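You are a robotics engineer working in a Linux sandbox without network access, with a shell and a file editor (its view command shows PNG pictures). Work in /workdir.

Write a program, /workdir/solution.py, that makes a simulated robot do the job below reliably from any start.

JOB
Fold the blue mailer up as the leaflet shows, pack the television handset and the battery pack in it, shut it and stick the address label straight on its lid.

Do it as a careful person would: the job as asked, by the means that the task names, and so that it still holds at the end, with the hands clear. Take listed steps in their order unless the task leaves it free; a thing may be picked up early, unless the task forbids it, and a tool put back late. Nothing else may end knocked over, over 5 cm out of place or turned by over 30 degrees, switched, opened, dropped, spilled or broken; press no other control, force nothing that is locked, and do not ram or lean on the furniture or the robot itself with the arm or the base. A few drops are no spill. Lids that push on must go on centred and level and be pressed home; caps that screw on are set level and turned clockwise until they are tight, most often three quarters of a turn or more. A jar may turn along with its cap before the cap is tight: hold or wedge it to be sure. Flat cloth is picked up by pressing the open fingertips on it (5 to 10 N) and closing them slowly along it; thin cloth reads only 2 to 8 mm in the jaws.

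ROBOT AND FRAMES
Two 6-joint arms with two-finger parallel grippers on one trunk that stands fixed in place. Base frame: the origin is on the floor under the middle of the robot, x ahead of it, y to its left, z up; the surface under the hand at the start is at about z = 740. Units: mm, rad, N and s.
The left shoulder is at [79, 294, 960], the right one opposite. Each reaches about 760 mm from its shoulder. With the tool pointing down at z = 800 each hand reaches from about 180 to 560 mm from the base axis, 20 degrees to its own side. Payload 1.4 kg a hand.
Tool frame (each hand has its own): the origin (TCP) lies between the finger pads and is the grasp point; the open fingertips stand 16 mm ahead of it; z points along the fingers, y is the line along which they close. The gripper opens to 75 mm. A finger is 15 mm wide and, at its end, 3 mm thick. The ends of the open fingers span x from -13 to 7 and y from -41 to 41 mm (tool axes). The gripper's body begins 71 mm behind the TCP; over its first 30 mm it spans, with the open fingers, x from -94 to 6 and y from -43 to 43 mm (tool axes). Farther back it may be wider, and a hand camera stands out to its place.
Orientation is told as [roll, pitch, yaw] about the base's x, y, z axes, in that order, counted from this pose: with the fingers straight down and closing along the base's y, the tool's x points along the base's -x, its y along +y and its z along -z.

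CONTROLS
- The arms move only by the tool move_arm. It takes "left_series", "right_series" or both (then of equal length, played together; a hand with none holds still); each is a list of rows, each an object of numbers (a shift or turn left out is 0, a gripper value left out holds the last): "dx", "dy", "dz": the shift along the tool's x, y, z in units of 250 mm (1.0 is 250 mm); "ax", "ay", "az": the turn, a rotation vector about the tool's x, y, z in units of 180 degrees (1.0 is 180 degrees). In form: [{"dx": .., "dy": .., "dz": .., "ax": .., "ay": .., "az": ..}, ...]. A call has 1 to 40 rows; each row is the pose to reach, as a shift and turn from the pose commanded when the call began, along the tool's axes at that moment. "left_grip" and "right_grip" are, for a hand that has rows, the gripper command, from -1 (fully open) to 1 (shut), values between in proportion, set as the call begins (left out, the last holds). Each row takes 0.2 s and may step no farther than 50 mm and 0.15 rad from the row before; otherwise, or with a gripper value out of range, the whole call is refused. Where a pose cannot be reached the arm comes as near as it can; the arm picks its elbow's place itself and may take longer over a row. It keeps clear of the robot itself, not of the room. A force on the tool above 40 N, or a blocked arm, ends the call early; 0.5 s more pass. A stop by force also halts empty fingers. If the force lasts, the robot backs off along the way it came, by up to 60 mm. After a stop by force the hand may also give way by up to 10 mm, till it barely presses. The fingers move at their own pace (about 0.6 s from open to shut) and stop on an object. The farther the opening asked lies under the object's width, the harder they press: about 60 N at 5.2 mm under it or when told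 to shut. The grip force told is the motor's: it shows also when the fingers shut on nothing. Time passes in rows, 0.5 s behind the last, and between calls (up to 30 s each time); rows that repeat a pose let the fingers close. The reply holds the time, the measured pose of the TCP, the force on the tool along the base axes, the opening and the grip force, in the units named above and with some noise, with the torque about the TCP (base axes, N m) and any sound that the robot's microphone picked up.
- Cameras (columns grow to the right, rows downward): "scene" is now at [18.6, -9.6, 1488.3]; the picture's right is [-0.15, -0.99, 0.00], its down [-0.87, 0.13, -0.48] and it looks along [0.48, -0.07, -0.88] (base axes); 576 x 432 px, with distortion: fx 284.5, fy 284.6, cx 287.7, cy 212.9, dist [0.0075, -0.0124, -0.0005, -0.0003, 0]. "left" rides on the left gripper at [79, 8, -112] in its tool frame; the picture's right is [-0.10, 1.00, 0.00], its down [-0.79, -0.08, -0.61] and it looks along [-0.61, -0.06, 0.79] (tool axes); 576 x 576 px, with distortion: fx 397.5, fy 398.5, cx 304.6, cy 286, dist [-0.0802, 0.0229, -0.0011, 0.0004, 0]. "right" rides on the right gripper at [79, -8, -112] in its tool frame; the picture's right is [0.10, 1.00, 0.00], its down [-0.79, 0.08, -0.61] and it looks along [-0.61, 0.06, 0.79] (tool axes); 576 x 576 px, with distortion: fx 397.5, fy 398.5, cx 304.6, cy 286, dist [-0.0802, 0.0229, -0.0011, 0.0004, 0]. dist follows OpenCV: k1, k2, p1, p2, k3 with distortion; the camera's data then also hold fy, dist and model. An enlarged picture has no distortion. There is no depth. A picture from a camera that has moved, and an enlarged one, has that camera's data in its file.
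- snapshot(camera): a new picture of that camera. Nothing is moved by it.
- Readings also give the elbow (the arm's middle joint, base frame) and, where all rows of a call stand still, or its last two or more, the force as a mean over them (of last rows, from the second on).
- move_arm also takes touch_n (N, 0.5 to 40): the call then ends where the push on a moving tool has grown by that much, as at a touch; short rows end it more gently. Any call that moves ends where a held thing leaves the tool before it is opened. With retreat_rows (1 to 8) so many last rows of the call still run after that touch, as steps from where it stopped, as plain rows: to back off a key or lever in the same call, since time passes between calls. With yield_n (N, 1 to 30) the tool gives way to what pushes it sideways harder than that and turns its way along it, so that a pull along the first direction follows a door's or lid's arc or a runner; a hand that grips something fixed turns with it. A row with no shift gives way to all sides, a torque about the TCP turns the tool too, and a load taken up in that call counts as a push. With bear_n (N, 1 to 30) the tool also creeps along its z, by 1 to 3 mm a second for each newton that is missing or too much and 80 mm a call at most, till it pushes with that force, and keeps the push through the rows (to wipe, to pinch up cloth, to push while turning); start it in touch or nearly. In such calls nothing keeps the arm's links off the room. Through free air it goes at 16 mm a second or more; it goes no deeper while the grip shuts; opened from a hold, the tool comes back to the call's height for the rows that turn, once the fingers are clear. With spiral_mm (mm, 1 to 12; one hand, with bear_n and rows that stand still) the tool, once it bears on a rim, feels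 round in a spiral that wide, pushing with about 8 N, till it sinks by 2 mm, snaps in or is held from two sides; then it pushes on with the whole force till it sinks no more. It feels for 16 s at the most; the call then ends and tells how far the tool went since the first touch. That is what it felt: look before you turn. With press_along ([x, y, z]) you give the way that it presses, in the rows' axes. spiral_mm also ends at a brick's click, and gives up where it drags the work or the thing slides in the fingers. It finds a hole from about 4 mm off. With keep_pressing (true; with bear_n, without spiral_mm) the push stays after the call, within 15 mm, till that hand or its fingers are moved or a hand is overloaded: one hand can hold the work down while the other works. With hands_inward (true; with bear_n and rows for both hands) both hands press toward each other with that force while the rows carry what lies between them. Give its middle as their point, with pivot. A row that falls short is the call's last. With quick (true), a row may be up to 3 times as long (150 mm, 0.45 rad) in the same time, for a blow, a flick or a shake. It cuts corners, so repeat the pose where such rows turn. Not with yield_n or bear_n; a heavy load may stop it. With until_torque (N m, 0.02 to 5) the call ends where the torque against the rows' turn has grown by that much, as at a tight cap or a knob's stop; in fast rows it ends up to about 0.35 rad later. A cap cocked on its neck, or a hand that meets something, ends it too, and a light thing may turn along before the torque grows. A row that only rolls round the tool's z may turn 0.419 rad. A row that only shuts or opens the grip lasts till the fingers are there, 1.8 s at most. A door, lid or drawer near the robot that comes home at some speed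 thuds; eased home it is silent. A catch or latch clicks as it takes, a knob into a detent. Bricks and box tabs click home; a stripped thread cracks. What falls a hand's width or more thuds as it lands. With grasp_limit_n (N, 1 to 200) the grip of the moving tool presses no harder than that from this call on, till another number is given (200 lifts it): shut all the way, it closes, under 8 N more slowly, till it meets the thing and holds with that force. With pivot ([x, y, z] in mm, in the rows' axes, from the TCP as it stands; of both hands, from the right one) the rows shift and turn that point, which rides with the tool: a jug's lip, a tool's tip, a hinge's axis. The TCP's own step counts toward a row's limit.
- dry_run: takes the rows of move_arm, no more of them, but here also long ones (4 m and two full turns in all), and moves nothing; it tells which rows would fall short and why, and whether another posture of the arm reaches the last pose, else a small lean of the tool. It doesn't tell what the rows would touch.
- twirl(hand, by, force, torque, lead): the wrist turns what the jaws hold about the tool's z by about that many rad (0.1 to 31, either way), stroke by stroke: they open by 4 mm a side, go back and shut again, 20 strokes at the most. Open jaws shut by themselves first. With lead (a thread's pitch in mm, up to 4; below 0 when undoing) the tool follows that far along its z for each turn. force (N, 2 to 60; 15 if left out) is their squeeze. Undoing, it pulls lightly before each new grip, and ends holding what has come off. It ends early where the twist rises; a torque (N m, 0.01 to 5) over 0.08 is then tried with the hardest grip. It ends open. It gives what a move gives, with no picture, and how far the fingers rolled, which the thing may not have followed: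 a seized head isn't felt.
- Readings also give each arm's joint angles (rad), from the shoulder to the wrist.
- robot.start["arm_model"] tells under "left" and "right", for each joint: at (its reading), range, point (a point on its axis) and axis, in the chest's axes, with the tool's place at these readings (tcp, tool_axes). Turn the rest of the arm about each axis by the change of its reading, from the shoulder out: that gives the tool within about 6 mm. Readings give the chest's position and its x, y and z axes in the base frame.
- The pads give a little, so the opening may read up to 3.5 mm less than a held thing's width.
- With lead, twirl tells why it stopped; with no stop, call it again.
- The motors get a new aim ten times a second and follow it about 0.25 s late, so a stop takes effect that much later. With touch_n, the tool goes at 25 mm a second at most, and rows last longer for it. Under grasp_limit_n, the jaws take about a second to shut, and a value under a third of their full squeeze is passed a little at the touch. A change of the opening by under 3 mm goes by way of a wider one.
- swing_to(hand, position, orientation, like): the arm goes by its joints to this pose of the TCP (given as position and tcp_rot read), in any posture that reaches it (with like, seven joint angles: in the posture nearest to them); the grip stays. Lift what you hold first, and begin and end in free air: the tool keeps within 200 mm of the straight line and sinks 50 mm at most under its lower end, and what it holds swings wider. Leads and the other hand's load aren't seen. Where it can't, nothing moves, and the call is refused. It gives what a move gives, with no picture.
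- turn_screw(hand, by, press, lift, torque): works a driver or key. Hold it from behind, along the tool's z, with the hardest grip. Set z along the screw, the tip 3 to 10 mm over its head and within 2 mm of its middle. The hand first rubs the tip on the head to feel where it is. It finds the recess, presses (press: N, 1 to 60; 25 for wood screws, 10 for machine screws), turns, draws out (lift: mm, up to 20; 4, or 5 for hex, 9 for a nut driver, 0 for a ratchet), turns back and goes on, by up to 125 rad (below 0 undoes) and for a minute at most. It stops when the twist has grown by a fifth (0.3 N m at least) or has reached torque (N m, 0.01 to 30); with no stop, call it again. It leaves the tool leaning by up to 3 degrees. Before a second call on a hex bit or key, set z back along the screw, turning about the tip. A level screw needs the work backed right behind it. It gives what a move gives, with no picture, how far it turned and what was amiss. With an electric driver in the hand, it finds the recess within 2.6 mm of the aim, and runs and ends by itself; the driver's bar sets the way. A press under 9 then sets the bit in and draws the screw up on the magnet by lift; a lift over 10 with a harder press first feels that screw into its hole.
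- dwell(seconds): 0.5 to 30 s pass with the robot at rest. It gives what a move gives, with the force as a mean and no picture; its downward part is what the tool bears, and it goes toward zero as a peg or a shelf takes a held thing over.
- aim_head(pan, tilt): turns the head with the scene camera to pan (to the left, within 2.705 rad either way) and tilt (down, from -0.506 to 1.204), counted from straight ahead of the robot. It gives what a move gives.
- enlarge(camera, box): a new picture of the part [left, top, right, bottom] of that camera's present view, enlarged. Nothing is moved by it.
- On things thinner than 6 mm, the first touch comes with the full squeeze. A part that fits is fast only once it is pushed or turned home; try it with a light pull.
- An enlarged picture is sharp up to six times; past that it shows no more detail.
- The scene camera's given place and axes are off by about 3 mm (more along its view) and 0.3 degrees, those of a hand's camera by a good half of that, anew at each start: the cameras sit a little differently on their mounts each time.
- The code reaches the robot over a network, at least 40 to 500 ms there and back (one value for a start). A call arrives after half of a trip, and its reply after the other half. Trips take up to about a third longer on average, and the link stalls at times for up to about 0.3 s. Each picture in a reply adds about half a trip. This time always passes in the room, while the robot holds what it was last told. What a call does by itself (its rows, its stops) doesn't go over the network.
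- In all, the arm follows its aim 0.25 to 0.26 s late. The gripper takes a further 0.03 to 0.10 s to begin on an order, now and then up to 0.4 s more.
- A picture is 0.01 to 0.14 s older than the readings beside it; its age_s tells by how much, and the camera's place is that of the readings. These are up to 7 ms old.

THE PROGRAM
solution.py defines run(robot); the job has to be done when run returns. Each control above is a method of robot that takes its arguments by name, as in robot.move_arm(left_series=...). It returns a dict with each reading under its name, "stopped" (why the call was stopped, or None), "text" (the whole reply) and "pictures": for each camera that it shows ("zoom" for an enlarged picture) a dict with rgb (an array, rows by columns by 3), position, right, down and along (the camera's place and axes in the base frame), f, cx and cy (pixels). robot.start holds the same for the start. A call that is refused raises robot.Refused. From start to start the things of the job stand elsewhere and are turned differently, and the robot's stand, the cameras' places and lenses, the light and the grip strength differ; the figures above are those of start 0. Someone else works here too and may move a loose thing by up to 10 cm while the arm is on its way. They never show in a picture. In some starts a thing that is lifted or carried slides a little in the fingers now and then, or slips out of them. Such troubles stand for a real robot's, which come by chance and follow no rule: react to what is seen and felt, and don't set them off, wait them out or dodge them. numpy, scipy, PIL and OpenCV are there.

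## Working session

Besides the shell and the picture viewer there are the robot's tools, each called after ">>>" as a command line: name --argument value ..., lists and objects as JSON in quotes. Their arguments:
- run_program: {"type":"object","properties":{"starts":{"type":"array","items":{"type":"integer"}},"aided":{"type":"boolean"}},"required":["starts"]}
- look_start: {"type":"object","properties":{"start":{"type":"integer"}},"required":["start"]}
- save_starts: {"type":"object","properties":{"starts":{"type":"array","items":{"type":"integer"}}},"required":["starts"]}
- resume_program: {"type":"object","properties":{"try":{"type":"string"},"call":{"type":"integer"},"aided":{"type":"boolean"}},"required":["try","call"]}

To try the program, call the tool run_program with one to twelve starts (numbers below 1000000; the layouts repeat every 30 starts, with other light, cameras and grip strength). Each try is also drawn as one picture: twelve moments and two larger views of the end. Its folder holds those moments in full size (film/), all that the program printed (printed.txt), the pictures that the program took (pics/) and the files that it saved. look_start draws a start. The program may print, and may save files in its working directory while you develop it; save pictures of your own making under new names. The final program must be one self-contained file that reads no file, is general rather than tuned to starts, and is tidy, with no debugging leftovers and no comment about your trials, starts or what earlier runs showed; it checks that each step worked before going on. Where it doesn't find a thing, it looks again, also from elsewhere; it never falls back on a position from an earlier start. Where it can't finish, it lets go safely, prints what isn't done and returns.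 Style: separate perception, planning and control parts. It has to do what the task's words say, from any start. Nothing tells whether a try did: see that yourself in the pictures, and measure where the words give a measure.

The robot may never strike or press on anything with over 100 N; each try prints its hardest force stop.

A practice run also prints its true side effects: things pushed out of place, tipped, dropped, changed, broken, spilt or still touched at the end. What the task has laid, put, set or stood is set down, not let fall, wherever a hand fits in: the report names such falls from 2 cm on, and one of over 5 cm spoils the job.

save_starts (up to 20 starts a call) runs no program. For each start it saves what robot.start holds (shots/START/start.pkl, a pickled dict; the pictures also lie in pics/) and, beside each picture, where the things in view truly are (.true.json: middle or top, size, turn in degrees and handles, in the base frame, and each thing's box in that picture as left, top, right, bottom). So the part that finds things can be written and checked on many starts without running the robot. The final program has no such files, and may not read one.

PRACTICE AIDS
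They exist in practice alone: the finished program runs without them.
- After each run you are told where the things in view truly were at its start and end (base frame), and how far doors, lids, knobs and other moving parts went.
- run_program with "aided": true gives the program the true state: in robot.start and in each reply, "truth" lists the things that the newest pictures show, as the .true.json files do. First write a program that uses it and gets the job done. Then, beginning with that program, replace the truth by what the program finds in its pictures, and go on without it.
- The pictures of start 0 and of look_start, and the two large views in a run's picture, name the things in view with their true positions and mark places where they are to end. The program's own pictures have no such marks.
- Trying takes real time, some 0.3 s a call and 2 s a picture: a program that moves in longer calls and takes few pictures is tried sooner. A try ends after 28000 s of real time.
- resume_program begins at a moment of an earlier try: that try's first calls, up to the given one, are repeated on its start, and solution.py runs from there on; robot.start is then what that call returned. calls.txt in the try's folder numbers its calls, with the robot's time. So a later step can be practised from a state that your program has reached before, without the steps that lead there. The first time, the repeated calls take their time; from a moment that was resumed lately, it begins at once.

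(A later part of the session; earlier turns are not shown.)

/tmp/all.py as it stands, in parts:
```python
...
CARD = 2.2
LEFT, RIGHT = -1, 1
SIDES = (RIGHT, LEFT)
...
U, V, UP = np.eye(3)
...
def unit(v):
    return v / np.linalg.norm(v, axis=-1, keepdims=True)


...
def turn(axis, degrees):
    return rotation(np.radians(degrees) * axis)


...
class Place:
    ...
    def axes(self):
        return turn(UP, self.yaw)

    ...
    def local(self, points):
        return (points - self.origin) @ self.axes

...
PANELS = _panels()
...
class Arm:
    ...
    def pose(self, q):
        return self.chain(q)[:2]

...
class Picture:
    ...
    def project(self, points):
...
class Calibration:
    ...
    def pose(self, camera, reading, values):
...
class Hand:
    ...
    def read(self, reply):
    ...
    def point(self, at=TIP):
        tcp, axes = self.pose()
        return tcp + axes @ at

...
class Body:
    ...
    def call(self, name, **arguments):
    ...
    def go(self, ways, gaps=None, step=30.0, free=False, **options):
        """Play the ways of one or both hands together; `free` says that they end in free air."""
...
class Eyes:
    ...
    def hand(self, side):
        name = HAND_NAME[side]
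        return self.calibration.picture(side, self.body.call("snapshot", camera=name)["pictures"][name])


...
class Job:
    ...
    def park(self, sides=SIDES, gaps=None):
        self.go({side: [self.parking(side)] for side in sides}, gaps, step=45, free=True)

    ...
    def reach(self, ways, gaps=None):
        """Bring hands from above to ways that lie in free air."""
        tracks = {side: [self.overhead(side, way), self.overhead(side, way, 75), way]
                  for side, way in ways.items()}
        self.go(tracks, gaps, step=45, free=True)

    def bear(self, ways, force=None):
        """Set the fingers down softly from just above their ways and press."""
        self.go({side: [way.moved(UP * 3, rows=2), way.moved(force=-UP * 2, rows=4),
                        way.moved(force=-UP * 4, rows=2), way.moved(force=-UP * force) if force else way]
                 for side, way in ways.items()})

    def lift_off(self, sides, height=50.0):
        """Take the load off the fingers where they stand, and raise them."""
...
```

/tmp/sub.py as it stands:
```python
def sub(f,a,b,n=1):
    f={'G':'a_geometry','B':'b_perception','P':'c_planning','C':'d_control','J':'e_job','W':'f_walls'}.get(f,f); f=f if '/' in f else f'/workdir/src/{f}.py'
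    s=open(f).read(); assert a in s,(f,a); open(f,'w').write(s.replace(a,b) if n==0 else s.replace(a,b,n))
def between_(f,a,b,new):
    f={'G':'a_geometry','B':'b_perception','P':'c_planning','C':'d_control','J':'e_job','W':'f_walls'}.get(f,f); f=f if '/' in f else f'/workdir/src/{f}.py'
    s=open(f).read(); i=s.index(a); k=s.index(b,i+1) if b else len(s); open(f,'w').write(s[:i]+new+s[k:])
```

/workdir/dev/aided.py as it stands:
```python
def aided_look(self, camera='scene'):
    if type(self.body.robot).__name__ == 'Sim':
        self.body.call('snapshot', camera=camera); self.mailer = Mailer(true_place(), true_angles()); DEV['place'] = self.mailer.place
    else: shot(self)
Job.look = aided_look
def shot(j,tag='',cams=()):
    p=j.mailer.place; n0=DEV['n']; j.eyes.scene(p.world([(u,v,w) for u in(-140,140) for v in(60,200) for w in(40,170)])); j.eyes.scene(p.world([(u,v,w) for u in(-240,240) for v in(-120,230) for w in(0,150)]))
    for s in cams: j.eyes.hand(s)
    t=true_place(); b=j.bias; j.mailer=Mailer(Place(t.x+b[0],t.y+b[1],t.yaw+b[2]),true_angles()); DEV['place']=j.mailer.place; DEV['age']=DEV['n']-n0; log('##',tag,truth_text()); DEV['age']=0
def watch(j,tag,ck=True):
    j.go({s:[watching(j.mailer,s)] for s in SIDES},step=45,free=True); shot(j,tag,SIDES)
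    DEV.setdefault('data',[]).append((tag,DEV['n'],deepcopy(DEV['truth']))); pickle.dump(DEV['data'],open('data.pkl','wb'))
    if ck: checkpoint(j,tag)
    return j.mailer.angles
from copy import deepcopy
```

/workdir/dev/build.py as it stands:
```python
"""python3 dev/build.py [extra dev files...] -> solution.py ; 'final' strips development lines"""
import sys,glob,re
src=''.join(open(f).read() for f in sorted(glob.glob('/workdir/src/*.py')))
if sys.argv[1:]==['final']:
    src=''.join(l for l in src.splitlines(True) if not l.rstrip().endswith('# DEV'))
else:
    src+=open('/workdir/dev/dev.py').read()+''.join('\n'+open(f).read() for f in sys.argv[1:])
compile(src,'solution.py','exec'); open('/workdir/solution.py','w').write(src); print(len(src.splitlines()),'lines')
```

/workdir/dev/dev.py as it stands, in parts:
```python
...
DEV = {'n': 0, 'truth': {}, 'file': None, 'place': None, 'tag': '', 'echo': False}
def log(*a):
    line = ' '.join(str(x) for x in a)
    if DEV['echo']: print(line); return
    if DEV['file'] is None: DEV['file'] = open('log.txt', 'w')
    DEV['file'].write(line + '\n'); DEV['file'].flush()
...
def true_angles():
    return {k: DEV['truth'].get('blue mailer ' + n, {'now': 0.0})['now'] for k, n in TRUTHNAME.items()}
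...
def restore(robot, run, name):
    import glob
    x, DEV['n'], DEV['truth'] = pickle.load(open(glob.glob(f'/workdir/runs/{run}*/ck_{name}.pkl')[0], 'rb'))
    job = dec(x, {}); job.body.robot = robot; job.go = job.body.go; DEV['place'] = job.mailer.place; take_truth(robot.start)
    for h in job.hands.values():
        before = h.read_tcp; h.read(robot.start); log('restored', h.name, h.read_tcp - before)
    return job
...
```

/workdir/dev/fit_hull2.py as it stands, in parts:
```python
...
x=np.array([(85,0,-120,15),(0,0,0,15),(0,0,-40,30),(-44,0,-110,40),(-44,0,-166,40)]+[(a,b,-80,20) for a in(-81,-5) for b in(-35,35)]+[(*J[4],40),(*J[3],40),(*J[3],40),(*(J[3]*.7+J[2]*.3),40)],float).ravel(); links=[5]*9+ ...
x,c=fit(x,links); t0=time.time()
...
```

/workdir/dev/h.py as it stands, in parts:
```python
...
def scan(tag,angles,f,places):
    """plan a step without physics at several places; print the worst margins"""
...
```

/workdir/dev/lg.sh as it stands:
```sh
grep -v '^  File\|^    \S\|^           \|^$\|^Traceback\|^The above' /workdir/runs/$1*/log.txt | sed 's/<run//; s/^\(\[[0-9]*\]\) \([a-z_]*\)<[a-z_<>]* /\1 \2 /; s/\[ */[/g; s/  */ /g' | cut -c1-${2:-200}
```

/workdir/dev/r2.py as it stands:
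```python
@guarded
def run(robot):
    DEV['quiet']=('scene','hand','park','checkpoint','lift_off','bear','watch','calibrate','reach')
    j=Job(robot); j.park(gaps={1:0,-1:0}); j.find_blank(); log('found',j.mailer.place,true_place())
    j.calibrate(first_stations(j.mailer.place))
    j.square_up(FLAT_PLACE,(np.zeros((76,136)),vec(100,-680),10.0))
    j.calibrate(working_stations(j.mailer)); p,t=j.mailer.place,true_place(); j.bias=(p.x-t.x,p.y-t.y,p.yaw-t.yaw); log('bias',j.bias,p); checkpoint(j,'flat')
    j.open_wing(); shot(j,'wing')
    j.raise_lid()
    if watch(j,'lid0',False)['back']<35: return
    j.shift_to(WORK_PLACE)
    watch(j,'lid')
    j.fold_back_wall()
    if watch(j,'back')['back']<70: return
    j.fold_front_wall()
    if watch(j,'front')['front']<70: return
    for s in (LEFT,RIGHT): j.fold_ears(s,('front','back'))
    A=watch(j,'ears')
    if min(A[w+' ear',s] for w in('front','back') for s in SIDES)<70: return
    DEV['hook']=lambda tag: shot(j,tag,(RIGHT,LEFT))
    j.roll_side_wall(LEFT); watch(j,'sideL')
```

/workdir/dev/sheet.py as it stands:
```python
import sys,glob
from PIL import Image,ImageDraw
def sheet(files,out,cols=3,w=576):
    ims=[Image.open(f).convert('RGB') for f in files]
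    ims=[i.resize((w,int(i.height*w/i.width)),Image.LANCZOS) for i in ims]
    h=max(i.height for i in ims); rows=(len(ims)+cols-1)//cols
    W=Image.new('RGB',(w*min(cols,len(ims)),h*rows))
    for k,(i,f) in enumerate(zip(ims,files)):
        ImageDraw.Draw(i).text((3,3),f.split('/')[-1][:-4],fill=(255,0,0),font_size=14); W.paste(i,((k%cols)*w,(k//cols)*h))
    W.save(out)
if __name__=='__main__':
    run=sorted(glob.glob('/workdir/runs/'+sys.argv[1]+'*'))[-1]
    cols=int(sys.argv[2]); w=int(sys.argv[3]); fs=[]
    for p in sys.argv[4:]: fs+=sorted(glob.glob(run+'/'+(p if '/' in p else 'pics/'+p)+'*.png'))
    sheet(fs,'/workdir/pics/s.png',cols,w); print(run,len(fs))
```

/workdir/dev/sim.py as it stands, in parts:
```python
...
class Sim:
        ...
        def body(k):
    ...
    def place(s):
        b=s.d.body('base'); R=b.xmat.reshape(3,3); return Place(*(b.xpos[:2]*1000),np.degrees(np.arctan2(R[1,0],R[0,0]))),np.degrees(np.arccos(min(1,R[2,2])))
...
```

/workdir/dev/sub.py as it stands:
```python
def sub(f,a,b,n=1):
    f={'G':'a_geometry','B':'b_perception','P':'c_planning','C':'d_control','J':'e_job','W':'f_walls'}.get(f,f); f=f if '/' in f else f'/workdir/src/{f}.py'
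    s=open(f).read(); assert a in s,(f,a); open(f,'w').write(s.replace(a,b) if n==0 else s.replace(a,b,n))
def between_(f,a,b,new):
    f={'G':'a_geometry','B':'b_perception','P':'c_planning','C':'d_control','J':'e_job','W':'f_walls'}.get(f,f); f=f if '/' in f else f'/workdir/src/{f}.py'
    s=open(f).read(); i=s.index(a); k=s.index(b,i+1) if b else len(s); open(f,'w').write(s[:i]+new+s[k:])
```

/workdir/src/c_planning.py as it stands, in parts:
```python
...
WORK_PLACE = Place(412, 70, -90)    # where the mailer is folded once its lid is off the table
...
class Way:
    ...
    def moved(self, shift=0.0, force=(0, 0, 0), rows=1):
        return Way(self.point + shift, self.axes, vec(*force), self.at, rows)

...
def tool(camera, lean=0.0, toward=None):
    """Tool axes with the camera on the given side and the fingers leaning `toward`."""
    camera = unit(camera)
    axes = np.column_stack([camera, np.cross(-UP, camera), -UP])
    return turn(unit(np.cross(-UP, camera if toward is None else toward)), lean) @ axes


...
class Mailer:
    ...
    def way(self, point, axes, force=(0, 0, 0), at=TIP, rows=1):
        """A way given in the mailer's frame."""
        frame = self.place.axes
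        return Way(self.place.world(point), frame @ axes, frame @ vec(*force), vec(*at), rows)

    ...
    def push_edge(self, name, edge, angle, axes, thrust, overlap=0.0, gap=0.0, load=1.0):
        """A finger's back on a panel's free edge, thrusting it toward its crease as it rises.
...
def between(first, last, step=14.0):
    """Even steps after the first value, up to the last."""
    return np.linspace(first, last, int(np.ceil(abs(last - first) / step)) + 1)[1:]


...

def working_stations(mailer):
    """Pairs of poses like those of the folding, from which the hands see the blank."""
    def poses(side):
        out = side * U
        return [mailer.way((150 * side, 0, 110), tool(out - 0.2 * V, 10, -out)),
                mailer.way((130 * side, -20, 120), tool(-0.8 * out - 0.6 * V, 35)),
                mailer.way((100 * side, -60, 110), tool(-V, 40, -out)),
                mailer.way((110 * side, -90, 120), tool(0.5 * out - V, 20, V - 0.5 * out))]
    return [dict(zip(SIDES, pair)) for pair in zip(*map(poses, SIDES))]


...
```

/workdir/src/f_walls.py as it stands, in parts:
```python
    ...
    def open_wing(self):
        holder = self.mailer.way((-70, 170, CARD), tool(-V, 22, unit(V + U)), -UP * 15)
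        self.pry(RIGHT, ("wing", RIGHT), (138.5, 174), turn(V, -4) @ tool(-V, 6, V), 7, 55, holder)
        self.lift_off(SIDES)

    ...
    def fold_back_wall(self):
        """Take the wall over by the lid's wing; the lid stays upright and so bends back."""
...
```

>>> run_program --starts '[19]' --aided true

```text
start 19: the program ran to its end; ended at 78 s after 42 calls; force stops 0; side effects: none; picture: runs/039_start19/film.png
truly, at the start (base frame, mm): blue mailer middle [344.0, -33.0, 741.0], turned -100.0 degrees; television handset middle [586.0, 404.0, 749.0], turned -23.0 degrees; blue mailer inside top [348.0, -34.0, 743.0], turned -100.0 degrees; battery pack middle [577.0, 236.0, 748.0], turned 178.0 degrees; address label middle [426.0, -299.0, 815.0], turned -80.0 degrees; blue mailer right outer wall middle [321.0, -160.0, 741.0], turned to -0.0 degrees (shut 90.0, open 0.0); blue mailer right front ear middle [241.0, -135.0, 741.0], turned to -0.0 degrees (shut 90.0, open 0.0); blue mailer right wall top middle [315.0, -193.0, 741.0], turned to 0.0 degrees (shut 90.0, open 0.0); blue mailer front wall middle [261.0, -18.0, 741.0], turned to -0.0 degrees (shut 90.0, open 0.0); blue mailer right back ear middle [405.0, -165.0, 741.0], turned to 0.0 degrees (shut 90.0, open 0.0); blue mailer right inner wall middle [310.0, -226.0, 741.0], turned to 0.0 degrees (shut 90.0, open 0.0); blue mailer back wall middle [427.0, -48.0, 741.0], turned to -0.0 degrees (shut 90.0, open 0.0); blue mailer left front ear middle [283.0, 98.0, 741.0], turned to -0.0 degrees (shut 90.0, open 0.0); blue mailer left inner wall middle [379.0, 160.0, 741.0], turned to 0.0 degrees (shut 90.0, open 0.0); blue mailer left wall top middle [373.0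, 127.0, 741.0], turned to 0.0 degrees (shut 90.0, open 0.0); blue mailer left outer wall middle [367.0, 94.0, 741.0], turned to -0.0 degrees (shut 90.0, open 0.0)
truly, at the end (base frame, mm): blue mailer middle [302.0, 72.0, 742.0], turned -90.0 degrees; television handset middle [586.0, 404.0, 749.0], turned -23.0 degrees; blue mailer inside top [306.0, 72.0, 743.0], turned -90.0 degrees; battery pack middle [577.0, 236.0, 748.0], turned 178.0 degrees; address label middle [426.0, -299.0, 815.0], turned -80.0 degrees; blue mailer left front ear middle [217.0, 190.0, 742.0], turned to 0.3 degrees (shut 90.0, open 0.0); blue mailer right front ear middle [219.0, -47.0, 742.0], turned to 0.1 degrees (shut 90.0, open 0.0); blue mailer left outer wall middle [300.0, 201.0, 741.0], turned to -0.0 degrees (shut 90.0, open 0.0); blue mailer right outer wall middle [303.0, -57.0, 741.0], turned to -0.0 degrees (shut 90.0, open 0.0); blue mailer left wall top middle [300.0, 235.0, 742.0], turned to 0.6 degrees (shut 90.0, open 0.0); blue mailer right wall top middle [303.0, -91.0, 742.0], turned to 0.6 degrees (shut 90.0, open 0.0); blue mailer left inner wall middle [300.0, 268.0, 742.0], turned to -0.0 degrees (shut 90.0, open 0.0); blue mailer front wall middle [217.0, 71.0, 742.0], turned to 0.2 degrees (shut 90.0, open 0.0); blue mailer right inner wall middle [303.0, -124.0, 742.0], turned to -0.0 degrees (shut 90.0, open 0.0); blue mailer left back ear middle [384.0, 191.0, 742.0], turned to 0.3 degrees (shut 90.0, open 0.0); blue mailer right back ear middle [386.0, -46.0, 742.0], turned to 0.1 degrees (shut 90.0, open 0.0)
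truly, parts that move: blue mailer right outer wall turns from 90 (shut) to 0 (open) degrees: -0 at the start, -0.1 to -0 on the way, -0 at the end; blue mailer right front ear turns from 90 (shut) to 0 (open) degrees: -0 at the start, -0 to 0.1 on the way, 0.1 at the end; blue mailer right wall top turns from 90 (shut) to 0 (open) degrees: 0 at the start, 0 to 0.6 on the way, 0.6 at the end; blue mailer front wall turns from 90 (shut) to 0 (open) degrees: -0 at the start, -0 to 0.2 on the way, 0.2 at the end; blue mailer right back ear turns from 90 (shut) to 0 (open) degrees: 0 at the start, 0 to 0.1 on the way, 0.1 at the end; blue mailer right inner wall turns from 90 (shut) to 0 (open) degrees: 0 at the start, 0 to 0 on the way, -0 at the end; blue mailer back wall turns from 90 (shut) to 0 (open) degrees: -0 at the start, -0 to -0 on the way, 0 at the end; blue mailer left front ear turns from 90 (shut) to 0 (open) degrees: -0 at the start, -0 to 0.3 on the way, 0.3 at the end
EXC Setback('a hand could not follow its way')
```

```bash
cd /workdir && sh dev/lg.sh 039 260 | tail -22
```

```text
found Place(x=np.float64(341.8306860516745), y=np.float64(-34.80386389896137), yaw=np.float64(-100.29991290338812)) Place(x=344.0, y=-33.0, yaw=-100.0)
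calibration {0: 1, 1: 3, -1: 3} [0.4 -0.1 0.5 -0.2 0.4 2.1 0.1 0.8 -0.1 0.6 0.4 0.7] [-0.3 0.1 0.3 -0.2 -0.2 -0.7 0.8 0. 0.5 0. 0.1 -0.1 -0. 0.5 0.8 0.1 0.1 0.1] rms [0.2 0.3 0.4 0.4 0.6 0.7 0.2] [array([341. , -33.6, -100.1])]
[17] slide t=31 |r[27 -22 3] F[7 -1 9] g0 |l[-236 -104 1] F[4 2 8] g0 box(316,62,-92,t0)
[18] slide t=32 |l[-235 -103 1] F[2 -1 11] g0
[19] slide t=34 |l[-234 -102 0] F[0 -2 12] g0
[26] slide t=51 |r[124 -12 3] F[5 3 12] g0 |l[-149 -38 1] F[2 4 10] g0 box(302,72,-90,t0)
[27] slide t=52 |l[-149 -37 1] F[1 0 14] g0
[28] slide t=54
[42] calibrate t=78 |r[104 -77 118] F[-1 1 -2] g0 |l[-103 -72 114] F[0 5 0] g0
 > left hand out of reach, approached as far as the arm can: row 4 (row 4: the arm would meet the robot's body; short by 7.0 mm and 0.14 rad)
 ~^^^^^^^
_path>.Setback: a hand could not follow its way
real time 123
```

```bash
cd /workdir && python3 - <<'E'
exec(open('/workdir/dev/sub.py').read())
sub('/workdir/dev/r2.py','working_stations(j.mailer)','working_stations()')
sub('P','def working_stations(mailer):','def working_stations():')
sub('P','''    def poses(side):
        out = side * U
        return [mailer.way((150''','''    mailer = Mailer(replace(WORK_PLACE, x=WORK_PLACE.x - 50), {})

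    def poses(side):
        out = side * U
        return [mailer.way((150''')
E
cat > /tmp/k2.py <<'E'
exec(open('/workdir/dev/h.py').read())
def f(j):
    for ways in working_stations(): j.go({s:[w] for s,w in ways.items()},step=45,free=True)
    j.park()
scan('st',{},f,[(300,70,-90)])
scan('back',{'back':42,'lid':0,('wing',RIGHT):22},lambda j:j.fold_back_wall(),[(420,70,-90),(430,70,-90),(420,78,-86)])
E
python3 /tmp/k2.py | tail -3; python3 dev/build.py dev/aided.py dev/r2.py
```

```text
st (300, 70, -90):  
back (420, 70, -90):   | (430, 70, -90):   | (420, 78, -86):  
1462 lines
```

>>> run_program --starts '[19]' --aided true

```text
start 19: the program ran to its end; ended at 139 s after 71 calls; force stops 0; side effects: none; picture: runs/040_start19/film.png
truly, at the start (base frame, mm): blue mailer middle [344.0, -33.0, 741.0], turned -100.0 degrees; television handset middle [586.0, 404.0, 749.0], turned -23.0 degrees; blue mailer inside top [348.0, -34.0, 743.0], turned -100.0 degrees; battery pack middle [577.0, 236.0, 748.0], turned 178.0 degrees; address label middle [426.0, -299.0, 815.0], turned -80.0 degrees; blue mailer right outer wall middle [321.0, -160.0, 741.0], turned to -0.0 degrees (shut 90.0, open 0.0); blue mailer right front ear middle [241.0, -135.0, 741.0], turned to -0.0 degrees (shut 90.0, open 0.0); blue mailer right wall top middle [315.0, -193.0, 741.0], turned to 0.0 degrees (shut 90.0, open 0.0); blue mailer front wall middle [261.0, -18.0, 741.0], turned to -0.0 degrees (shut 90.0, open 0.0); blue mailer right back ear middle [405.0, -165.0, 741.0], turned to 0.0 degrees (shut 90.0, open 0.0); blue mailer right inner wall middle [310.0, -226.0, 741.0], turned to 0.0 degrees (shut 90.0, open 0.0); blue mailer back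 wall middle [427.0, -48.0, 741.0], turned to -0.0 degrees (shut 90.0, open 0.0); blue mailer left front ear middle [283.0, 98.0, 741.0], turned to -0.0 degrees (shut 90.0, open 0.0); blue mailer left inner wall middle [379.0, 160.0, 741.0], turned to 0.0 degrees (shut 90.0, open 0.0); blue mailer left wall top middle [373.0, 127.0, 741.0], turned to 0.0 degrees (shut 90.0, open 0.0); blue mailer left outer wall middle [367.0, 94.0, 741.0], turned to -0.0 degrees (shut 90.0, open 0.0)
truly, at the end (base frame, mm): blue mailer middle [303.0, 71.0, 742.0], turned -90.0 degrees; television handset middle [586.0, 404.0, 749.0], turned -23.0 degrees; blue mailer inside top [307.0, 71.0, 743.0], turned -90.0 degrees; battery pack middle [577.0, 236.0, 748.0], turned 178.0 degrees; address label middle [426.0, -299.0, 815.0], turned -80.0 degrees; blue mailer left inner wall middle [302.0, 268.0, 742.0], turned to -0.0 degrees (shut 90.0, open 0.0); blue mailer right inner wall middle [305.0, -125.0, 742.0], turned to -0.0 degrees (shut 90.0, open 0.0); blue mailer left wall top middle [302.0, 234.0, 742.0], turned to 0.7 degrees (shut 90.0, open 0.0); blue mailer right wall top middle [304.0, -91.0, 742.0], turned to 0.5 degrees (shut 90.0, open 0.0); blue mailer left outer wall middle [302.0, 200.0, 742.0], turned to 0.0 degrees (shut 90.0, open 0.0); blue mailer right outer wall middle [304.0, -58.0, 742.0], turned to 0.0 degrees (shut 90.0, open 0.0); blue mailer left front ear middle [219.0, 189.0, 742.0], turned to 0.0 degrees (shut 90.0, open 0.0); blue mailer right front ear middle [221.0, -48.0, 742.0], turned to 0.2 degrees (shut 90.0, open 0.0); blue mailer left back ear middle [385.0, 191.0, 742.0], turned to 0.1 degrees (shut 90.0, open 0.0); blue mailer right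 back ear middle [387.0, -47.0, 742.0], turned to 0.1 degrees (shut 90.0, open 0.0); label feeder middle [465.0, -292.0, 777.0], turned -80.0 degrees
truly, parts that move: blue mailer right outer wall turns from 90 (shut) to 0 (open) degrees: -0 at the start, -0.1 to -0 on the way, 0 at the end; blue mailer right front ear turns from 90 (shut) to 0 (open) degrees: -0 at the start, -0 to 0.2 on the way, 0.2 at the end; blue mailer right wall top turns from 90 (shut) to 0 (open) degrees: 0 at the start, 0 to 0.6 on the way, 0.5 at the end; blue mailer front wall turns from 90 (shut) to 0 (open) degrees: -0 at the start, -0 to 0.2 on the way, 0.2 at the end; blue mailer right back ear turns from 90 (shut) to 0 (open) degrees: 0 at the start, 0 to 0.1 on the way, 0.1 at the end; blue mailer right inner wall turns from 90 (shut) to 0 (open) degrees: 0 at the start, 0 to 0 on the way, -0 at the end; blue mailer back wall turns from 90 (shut) to 0 (open) degrees: -0 at the start, -0 to -0 on the way, -0 at the end; blue mailer left front ear turns from 90 (shut) to 0 (open) degrees: -0 at the start, -0 to -0 on the way, 0 at the end
ck flat 47
```

```bash
cd /workdir && sh dev/lg.sh 040 260 | tail -22; python3 dev/sheet.py 040 4 400 'film/*'
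```

```text
[18] slide t=31 |l[-236 -103 1] F[2 -1 11] g0
[19] slide t=32 |r[26 -22 4] F[-1 2 4] g0 |l[-235 -102 0] F[0 -1 12] g0
[26] slide t=49 |r[126 -11 3] F[5 2 12] g0 |l[-147 -39 0] F[2 5 9] g0 box(303,71,-90,t0)
[27] slide t=50 |l[-146 -37 1] F[2 1 13] g0
[28] slide t=52
calibration {0: 1, 1: 4, -1: 4} [0.4 0.2 0.4 -0.3 0.6 2. 0. 0.6 -0. 0.4 0.5 0.7] [-0.6 0.2 0.4 -0.2 -0.2 -1.1 1.2 0. 0.3 -0.2 0.2 -0.1 -0.6 -0.3 1. -0. -0.3 -0.1] rms [0.4 0.4 0.4 0.6 0.7 0.6 0.2 0.2 0.2 0.5 0.8 0.6 0.7 0.6 0.6 0.4] [array([341. , -33.1, -100.
bias (np.float64(-3.5428510796321007), np.float64(-0.712057223471902), np.float64(0.3202499641187444)) Place(x=np.float64(299.4571489203679), y=np.float64(71.2879427765281), yaw=np.float64(-89.67975003588126))
=== checkpoint flat at call 47
[50] pry t=93 |r[131 172 -2] F[11 -4 3] g0
[51] pry t=97 |r[84 174 35] F[4 -7 0] g0 Rw=4
[52] pry t=99 |r[154 172 11] F[-3 4 -2] g0
## wing box(303,71,-90,t0) Rw=4
[58] grip_wing t=113 |r[99 179 20] F[0 1 0] g42
[59] grip_wing t=114 |r[101 174 15] F[-1 6 -1] g0
[60] raise_lid t=119 |r[108 -11 95] F[0 3 -1] g0
[61] raise_lid t=125
[62] raise_lid t=126 |r[105 61 118] F[1 -1 1] g0
[63] release_wing t=128 |r[108 129 100] F[1 -3 1] g0
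[64] release_wing t=130 |r[108 130 100] F[0 -3 1] g30
[65] release_wing t=131 |r[149 117 119] F[-2 3 -2] g30
## lid0 box(303,71,-90,t0) Rw=4?
real time 228
/workdir/runs/040_start19 12
```

```bash
cd /workdir && cat > dev/r4.py <<'E'
@guarded
def run(robot):
    j=restore(robot,'040','flat'); DEV['quiet']=('scene','hand'); go0=j.go
    def go(*a,**k):
        go0(*a,**k); p=j.mailer.place
        h=j.hands[RIGHT]; log('    fine',p.local(h.point()),'aim',p.local(h.way.point),'tilt',np.degrees(np.arcsin((p.axes.T@h.pose()[1][:,2])[:2])), 'sag',np.degrees(h.sag))
        pic=j.eyes.hand(RIGHT); px=pic.project(h.point()); j.body.call('enlarge',camera='right',box=[int(px[0]-70),int(px[1]-90),int(px[0]+70),int(px[1]+50)])
    j.go=go
    j.open_wing(); shot(j,'wing')
E
python3 dev/build.py dev/aided.py dev/r4.py
```

```text
1450 lines
```

>>> resume_program --try "040_start19" --call 47 --aided true

```text
start 19: the program ran to its end; ended at 105 s after 20 calls; force stops 0; side effects: none; picture: runs/041_start19/film.png
truly, at the start (base frame, mm): blue mailer middle [344.0, -33.0, 741.0], turned -100.0 degrees; television handset middle [586.0, 404.0, 749.0], turned -23.0 degrees; blue mailer inside top [348.0, -34.0, 743.0], turned -100.0 degrees; battery pack middle [577.0, 236.0, 748.0], turned 178.0 degrees; address label middle [426.0, -299.0, 815.0], turned -80.0 degrees; blue mailer right outer wall middle [321.0, -160.0, 741.0], turned to -0.0 degrees (shut 90.0, open 0.0); blue mailer right front ear middle [241.0, -135.0, 741.0], turned to -0.0 degrees (shut 90.0, open 0.0); blue mailer right wall top middle [315.0, -193.0, 741.0], turned to 0.0 degrees (shut 90.0, open 0.0); blue mailer front wall middle [261.0, -18.0, 741.0], turned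 to -0.0 degrees (shut 90.0, open 0.0); blue mailer right back ear middle [405.0, -165.0, 741.0], turned to 0.0 degrees (shut 90.0, open 0.0); blue mailer right inner wall middle [310.0, -226.0, 741.0], turned to 0.0 degrees (shut 90.0, open 0.0); blue mailer back wall middle [427.0, -48.0, 741.0], turned to -0.0 degrees (shut 90.0, open 0.0); blue mailer left front ear middle [283.0, 98.0, 741.0], turned to -0.0 degrees (shut 90.0, open 0.0); blue mailer left inner wall middle [379.0, 160.0, 741.0], turned to 0.0 degrees (shut 90.0, open 0.0); blue mailer left wall top middle [373.0, 127.0, 741.0], turned to 0.0 degrees (shut 90.0, open 0.0); blue mailer left outer wall middle [367.0, 94.0, 741.0], turned to -0.0 degrees (shut 90.0, open 0.0)
truly, at the end (base frame, mm): blue mailer middle [301.0, 71.0, 742.0], turned -89.0 degrees; television handset middle [586.0, 404.0, 749.0], turned -23.0 degrees; blue mailer inside top [305.0, 71.0, 743.0], turned -89.0 degrees; battery pack middle [577.0, 236.0, 748.0], turned 178.0 degrees; blue mailer left lid wing middle [466.0, 185.0, 742.0], turned to 0.2 degrees (shut 90.0, open 0.0); blue mailer right lid wing middle [471.0, -34.0, 743.0], turned to 3.6 degrees (shut 90.0, open 0.0); blue mailer lid middle [468.0, 75.0, 741.0], turned to 0.0 degrees (shut 90.0, open 0.0); blue mailer left back ear middle [381.0, 192.0, 742.0], turned to 0.1 degrees (shut 90.0, open 0.0); blue mailer right back ear middle [387.0, -45.0, 742.0], turned to 0.1 degrees (shut 90.0, open 0.0); blue mailer tuck flap middle [547.0, 77.0, 742.0], turned to 0.1 degrees (shut 90.0, open 0.0); blue mailer back wall middle [385.0, 73.0, 742.0], turned to -0.0 degrees (shut 90.0, open 0.0); blue mailer right wall top middle [305.0, -92.0, 742.0],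 turned to 0.5 degrees (shut 90.0, open 0.0); blue mailer left outer wall middle [298.0, 200.0, 742.0], turned to 0.0 degrees (shut 90.0, open 0.0); blue mailer right outer wall middle [304.0, -58.0, 742.0], turned to 0.0 degrees (shut 90.0, open 0.0); blue mailer right inner wall middle [305.0, -125.0, 742.0], turned to -0.0 degrees (shut 90.0, open 0.0); blue mailer left wall top middle [297.0, 234.0, 742.0], turned to 0.6 degrees (shut 90.0, open 0.0)
truly, parts that move: blue mailer right outer wall turns from 90 (shut) to 0 (open) degrees: -0 at the start, -0.1 to -0 on the way, 0 at the end; blue mailer right front ear turns from 90 (shut) to 0 (open) degrees: -0 at the start, -0 to 0.1 on the way, 0.1 at the end; blue mailer right wall top turns from 90 (shut) to 0 (open) degrees: 0 at the start, 0 to 0.6 on the way, 0.5 at the end; blue mailer front wall turns from 90 (shut) to 0 (open) degrees: -0 at the start, -0 to 0.2 on the way, 0.2 at the end; blue mailer right back ear turns from 90 (shut) to 0 (open) degrees: 0 at the start, 0 to 0.1 on the way, 0.1 at the end; blue mailer right inner wall turns from 90 (shut) to 0 (open) degrees: 0 at the start, 0 to 0 on the way, -0 at the end; blue mailer back wall turns from 90 (shut) to 0 (open) degrees: -0 at the start, -0 to -0 on the way, -0 at the end; blue mailer left front ear turns from 90 (shut) to 0 (open) degrees: -0 at the start, -0 to 0.1 on the way, 0.1 at the end
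```

```bash
cd /workdir && sh dev/lg.sh 041 260 | tail -22; ls runs/041*/pics | tail -16 | tr '\n' ' '; python3 - <<'E'
import glob,sys
sys.path.insert(0,'/workdir/dev'); from sheet import sheet
f=sorted(glob.glob('/workdir/runs/041*/pics/*zoom*.png')); sheet(f[-8:-3],'/workdir/pics/s.png',5,320)
E
```

```text
restored right [-0.1 -0.2 0.1]
restored left [-0.2 -0.2 -0.8]
[48] reach t=85 |r[148 172 16] F[0 0 2] g0 |l[-73 170 18] F[0 0 2] g0 box(300,71,-89,t0)
[50] reach<pry
[51] bear t=89 |r[152 170 -3] F[2 -5 5] g0 |l[-72 166 -2] F[-1 -2 17] g0
[53] bear<pry
[54] pry t=92 |r[130 171 -2] F[9 0 4] g0 box(301,72,-89,t0)
[56] pry<open_wing
[57] pry t=97 |r[84 175 33] F[4 -5 0] g0 box(301,71,-89,t0) Rw=4
[59] pry<open_wing
[60] pry t=100 |r[155 173 11] F[-4 6 -1] g0
[62] pry<open_wing
[63] lift_off t=103 |r[154 173 60] F[1 -3 -2] g0 |l[-72 169 49] F[-1 0 -1] g0
[65] lift_off<open_wing
## wing box(301,71,-89,t0) Rw=4
real time 56
073_right.json 073_right.png 074_zoom.json 074_zoom.png 076_right.json 076_right.png 077_zoom.json 077_zoom.png 080_right.json 080_right.png 081_zoom.json 081_zoom.png 082_zoom.json 082_zoom.png 083_zoom.json 083_zoom.png 
```

View /workdir/pics/s.png

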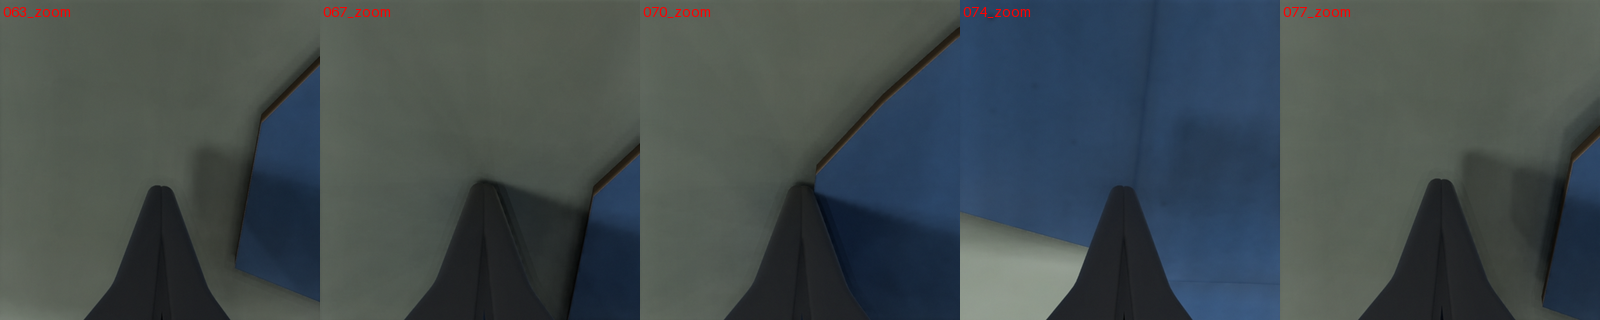

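```bash
cd /workdir && cat > dev/r4.py <<'E'
def zoom(j,side):
    h=j.hands[side]; j.body.call('enlarge',camera=h.name,box=[ZC[side][0]-48,ZC[side][1]-60,ZC[side][0]+48,ZC[side][1]+36])
ZC={}
def trial(j,side,name,edge,hu,thrust,tilt=-4,roll=0,mode='slow',lat=6,top=55):
    m=j.mailer; inward=m.place.axes@np.cross(PANELS[name].axis,UP)
    def way(a,rows=1):
        ax=turn(V,side*(tilt+roll*min(a/25,1)))@tool(-V,lat,V)
        return replace(m.push_edge(name,edge,a,ax,thrust),rows=rows)
    holder=m.way((hu,edge[1],CARD),tool(-V,22,unit(V+side*U)),-UP*17)
    start=way(0); down={side:start.moved(inward*-9,-UP*4),-side:holder}
    j.reach({s:w.moved(UP*14) for s,w in down.items()},dict.fromkeys(SIDES,0)); j.bear(down)
    j.go({side:[start.moved(force=start.force+3*(inward-UP),rows=6)]})
    if side not in ZC: ZC[side]=[int(x) for x in j.eyes.hand(side).project(j.hands[side].point())]
    if mode=='steps':
        zoom(j,side)
        for a in (0,4,8,12,16,20,25,30): j.go({side:[way(a,2)]}); zoom(j,side); log('   step',a,true_angles()[name],m.place.local(j.hands[side].point()),np.degrees(np.arcsin((m.place.axes.T@j.hands[side].pose()[1][:,2])[:2])))
    elif mode=='slow': j.go({side:[way(0,4),way(7,5)]+[way(a) for a in between(7,top,7)]})
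    else: j.go({side:[way(0,1)]+[way(a) for a in between(0,top,14)]})
    end=m.place.local(j.hands[side].point()); j.eyes.hand(side); a1=true_angles()[name]
    j.go({side:[way(top).moved(-6*(inward+UP)),way(0).moved(-14*inward+14*UP)]}); j.lift_off(SIDES); j.eyes.hand(side)
    log('RESULT',name,thrust,tilt,roll,mode,'end',end,'held',a1,'rest',true_angles()[name])
@guarded
def run(robot):
    j=restore(robot,'040','flat'); DEV['quiet']=('',)
    trial(j,RIGHT,('wing',RIGHT),(138.5,176),-70,7,mode='steps')
    trial(j,LEFT,('wing',LEFT),(-138.5,176),70,11,mode='fast')
    trial(j,RIGHT,('back ear',RIGHT),(144.2,80),-60,7,tilt=2,roll=15)
    trial(j,LEFT,('back ear',LEFT),(-144.2,80),60,7)
    trial(j,RIGHT,('top',RIGHT),(224.5,0),-35,7,tilt=2,mode='fast',lat=2)
    trial(j,LEFT,('top',LEFT),(-224.5,0),35,4.5)
E
python3 dev/build.py dev/aided.py dev/r4.py
```

```text
1471 lines
```

>>> resume_program --try "040_start19" --call 47 --aided true

```text
start 19: the program ran to its end; ended at 166 s after 54 calls; force stops 0; side effects: none; picture: runs/042_start19/film.png
truly, at the start (base frame, mm): blue mailer middle [344.0, -33.0, 741.0], turned -100.0 degrees; television handset middle [586.0, 404.0, 749.0], turned -23.0 degrees; blue mailer inside top [348.0, -34.0, 743.0], turned -100.0 degrees; battery pack middle [577.0, 236.0, 748.0], turned 178.0 degrees; address label middle [426.0, -299.0, 815.0], turned -80.0 degrees; blue mailer right outer wall middle [321.0, -160.0, 741.0], turned to -0.0 degrees (shut 90.0, open 0.0); blue mailer right front ear middle [241.0, -135.0, 741.0], turned to -0.0 degrees (shut 90.0, open 0.0); blue mailer right wall top middle [315.0, -193.0, 741.0], turned to 0.0 degrees (shut 90.0, open 0.0); blue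 mailer front wall middle [261.0, -18.0, 741.0], turned to -0.0 degrees (shut 90.0, open 0.0); blue mailer right back ear middle [405.0, -165.0, 741.0], turned to 0.0 degrees (shut 90.0, open 0.0); blue mailer right inner wall middle [310.0, -226.0, 741.0], turned to 0.0 degrees (shut 90.0, open 0.0); blue mailer back wall middle [427.0, -48.0, 741.0], turned to -0.0 degrees (shut 90.0, open 0.0); blue mailer left front ear middle [283.0, 98.0, 741.0], turned to -0.0 degrees (shut 90.0, open 0.0); blue mailer left inner wall middle [379.0, 160.0, 741.0], turned to 0.0 degrees (shut 90.0, open 0.0); blue mailer left wall top middle [373.0, 127.0, 741.0], turned to 0.0 degrees (shut 90.0, open 0.0); blue mailer left outer wall middle [367.0, 94.0, 741.0], turned to -0.0 degrees (shut 90.0, open 0.0)
truly, at the end (base frame, mm): blue mailer middle [301.0, 67.0, 742.0], turned -89.0 degrees; television handset middle [586.0, 404.0, 749.0], turned -23.0 degrees; blue mailer inside top [305.0, 67.0, 743.0], turned -89.0 degrees; battery pack middle [577.0, 236.0, 748.0], turned 178.0 degrees; address label middle [426.0, -299.0, 815.0], turned -80.0 degrees; blue mailer right inner wall middle [305.0, -129.0, 742.0], turned to -0.0 degrees (shut 90.0, open 0.0); blue mailer right wall top middle [304.0, -96.0, 742.0], turned to 0.5 degrees (shut 90.0, open 0.0); blue mailer left outer wall middle [299.0, 196.0, 742.0], turned to 0.0 degrees (shut 90.0, open 0.0); blue mailer front wall middle [217.0, 66.0, 742.0], turned to 0.2 degrees (shut 90.0, open 0.0); blue mailer back wall middle [386.0, 69.0, 741.0], turned to 0.0 degrees (shut 90.0, open 0.0); blue mailer right outer wall middle [303.0, -62.0, 742.0], turned to 0.0 degrees (shut 90.0, open 0.0); blue mailer left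 front ear middle [216.0, 184.0, 742.0], turned to 0.1 degrees (shut 90.0, open 0.0); blue mailer left back ear middle [382.0, 186.0, 748.0], turned to 15.6 degrees (shut 90.0, open 0.0); blue mailer left wall top middle [298.0, 230.0, 742.0], turned to 0.5 degrees (shut 90.0, open 0.0); blue mailer right front ear middle [220.0, -53.0, 742.0], turned to 0.1 degrees (shut 90.0, open 0.0); blue mailer right back ear middle [386.0, -50.0, 743.0], turned to 3.6 degrees (shut 90.0, open 0.0)
truly, parts that move: blue mailer right outer wall turns from 90 (shut) to 0 (open) degrees: -0 at the start, -0 to -0 on the way, 0 at the end; blue mailer right front ear turns from 90 (shut) to 0 (open) degrees: -0 at the start, -0 to 0.1 on the way, 0.1 at the end; blue mailer right wall top turns from 90 (shut) to 0 (open) degrees: 0 at the start, 0 to 0.6 on the way, 0.5 at the end; blue mailer front wall turns from 90 (shut) to 0 (open) degrees: -0 at the start, -0 to 0.2 on the way, 0.2 at the end; blue mailer right back ear turns from 90 (shut) to 0 (open) degrees: 0 at the start, 0 to 3.6 on the way, 3.6 at the end; blue mailer right inner wall turns from 90 (shut) to 0 (open) degrees: 0 at the start, 0 to 0 on the way, -0 at the end; blue mailer back wall turns from 90 (shut) to 0 (open) degrees: -0 at the start, -0.1 to -0 on the way, 0 at the end; blue mailer left front ear turns from 90 (shut) to 0 (open) degrees: -0 at the start, -0 to 0.1 on the way, 0.1 at the end
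EXC Setback('a hand could not follow its way')
```

```bash
cd /workdir && sh dev/lg.sh 042 200 | grep -v '^\[' | tail -32; python3 - <<'E'
import glob,sys
sys.path.insert(0,'/workdir/dev'); from sheet import sheet
f=sorted(glob.glob('/workdir/runs/042*/pics/*zoom*.png')); f=[x for x in f if int(x.split('/')[-1][:3])>60]; print(len(f)); sheet(f[:9],'/workdir/pics/s.png',5,300)
E
```

```text
restored right [-0.1 -0.2 0.1]
restored left [-0.2 -0.2 -0.8]
 step 0 0.2 [130.9 175.7 -0.7] [1.9 5.7]
 step 4 0.9 [130.7 176.1 0.5] [2.1 5.9]
 step 8 5.1 [130.4 175.9 4.5] [2.2 5.8]
 step 12 7.4 [130.1 176.3 6.5] [2.2 5.8]
 step 16 11.1 [129.6 176.3 9.7] [2.1 5.9]
 step 20 13.1 [129.2 176.2 11.5] [2.1 6. ]
 step 25 17.6 [127.9 176.1 15.4] [2.2 5.9]
 step 30 23.7 [126.1 175.8 20.5] [2.5 6.1]
RESULT ('wing', 1) 7 -4 0 steps end [126.1 175.8 20.5] held 23.8 rest 6.7
RESULT ('wing', -1) 11 -4 0 fast end [-122.8 175.7 28.8] held 37.4 rest 15.0
RESULT ('back ear', 1) 7 2 15 slow end [107.9 79.1 39.6] held 3.6 rest 3.6
RESULT ('back ear', -1) 7 -4 0 slow end [-103.4 81.7 36.2] held 15.6 rest 15.6
 NEAR {'left trunk': (3, 9)}
 > left hand out of reach, approached as far as the arm can: row 9 (row 9: the arm would meet the robot's body; short by 4.0 mm and 0.0 rad) box(301,67,-89,t0) Rbe=4 Lbe=16
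 NEAR {'left trunk': (-26, 11)}
 > left hand out of reach, approached as far as the arm can: row 1 (row 1: the arm would meet the robot's body; short by 7.0 mm and 0.0 rad)
 ~^^^^^^^
_path>.Setback: a hand could not follow its way
real time 147
9
```

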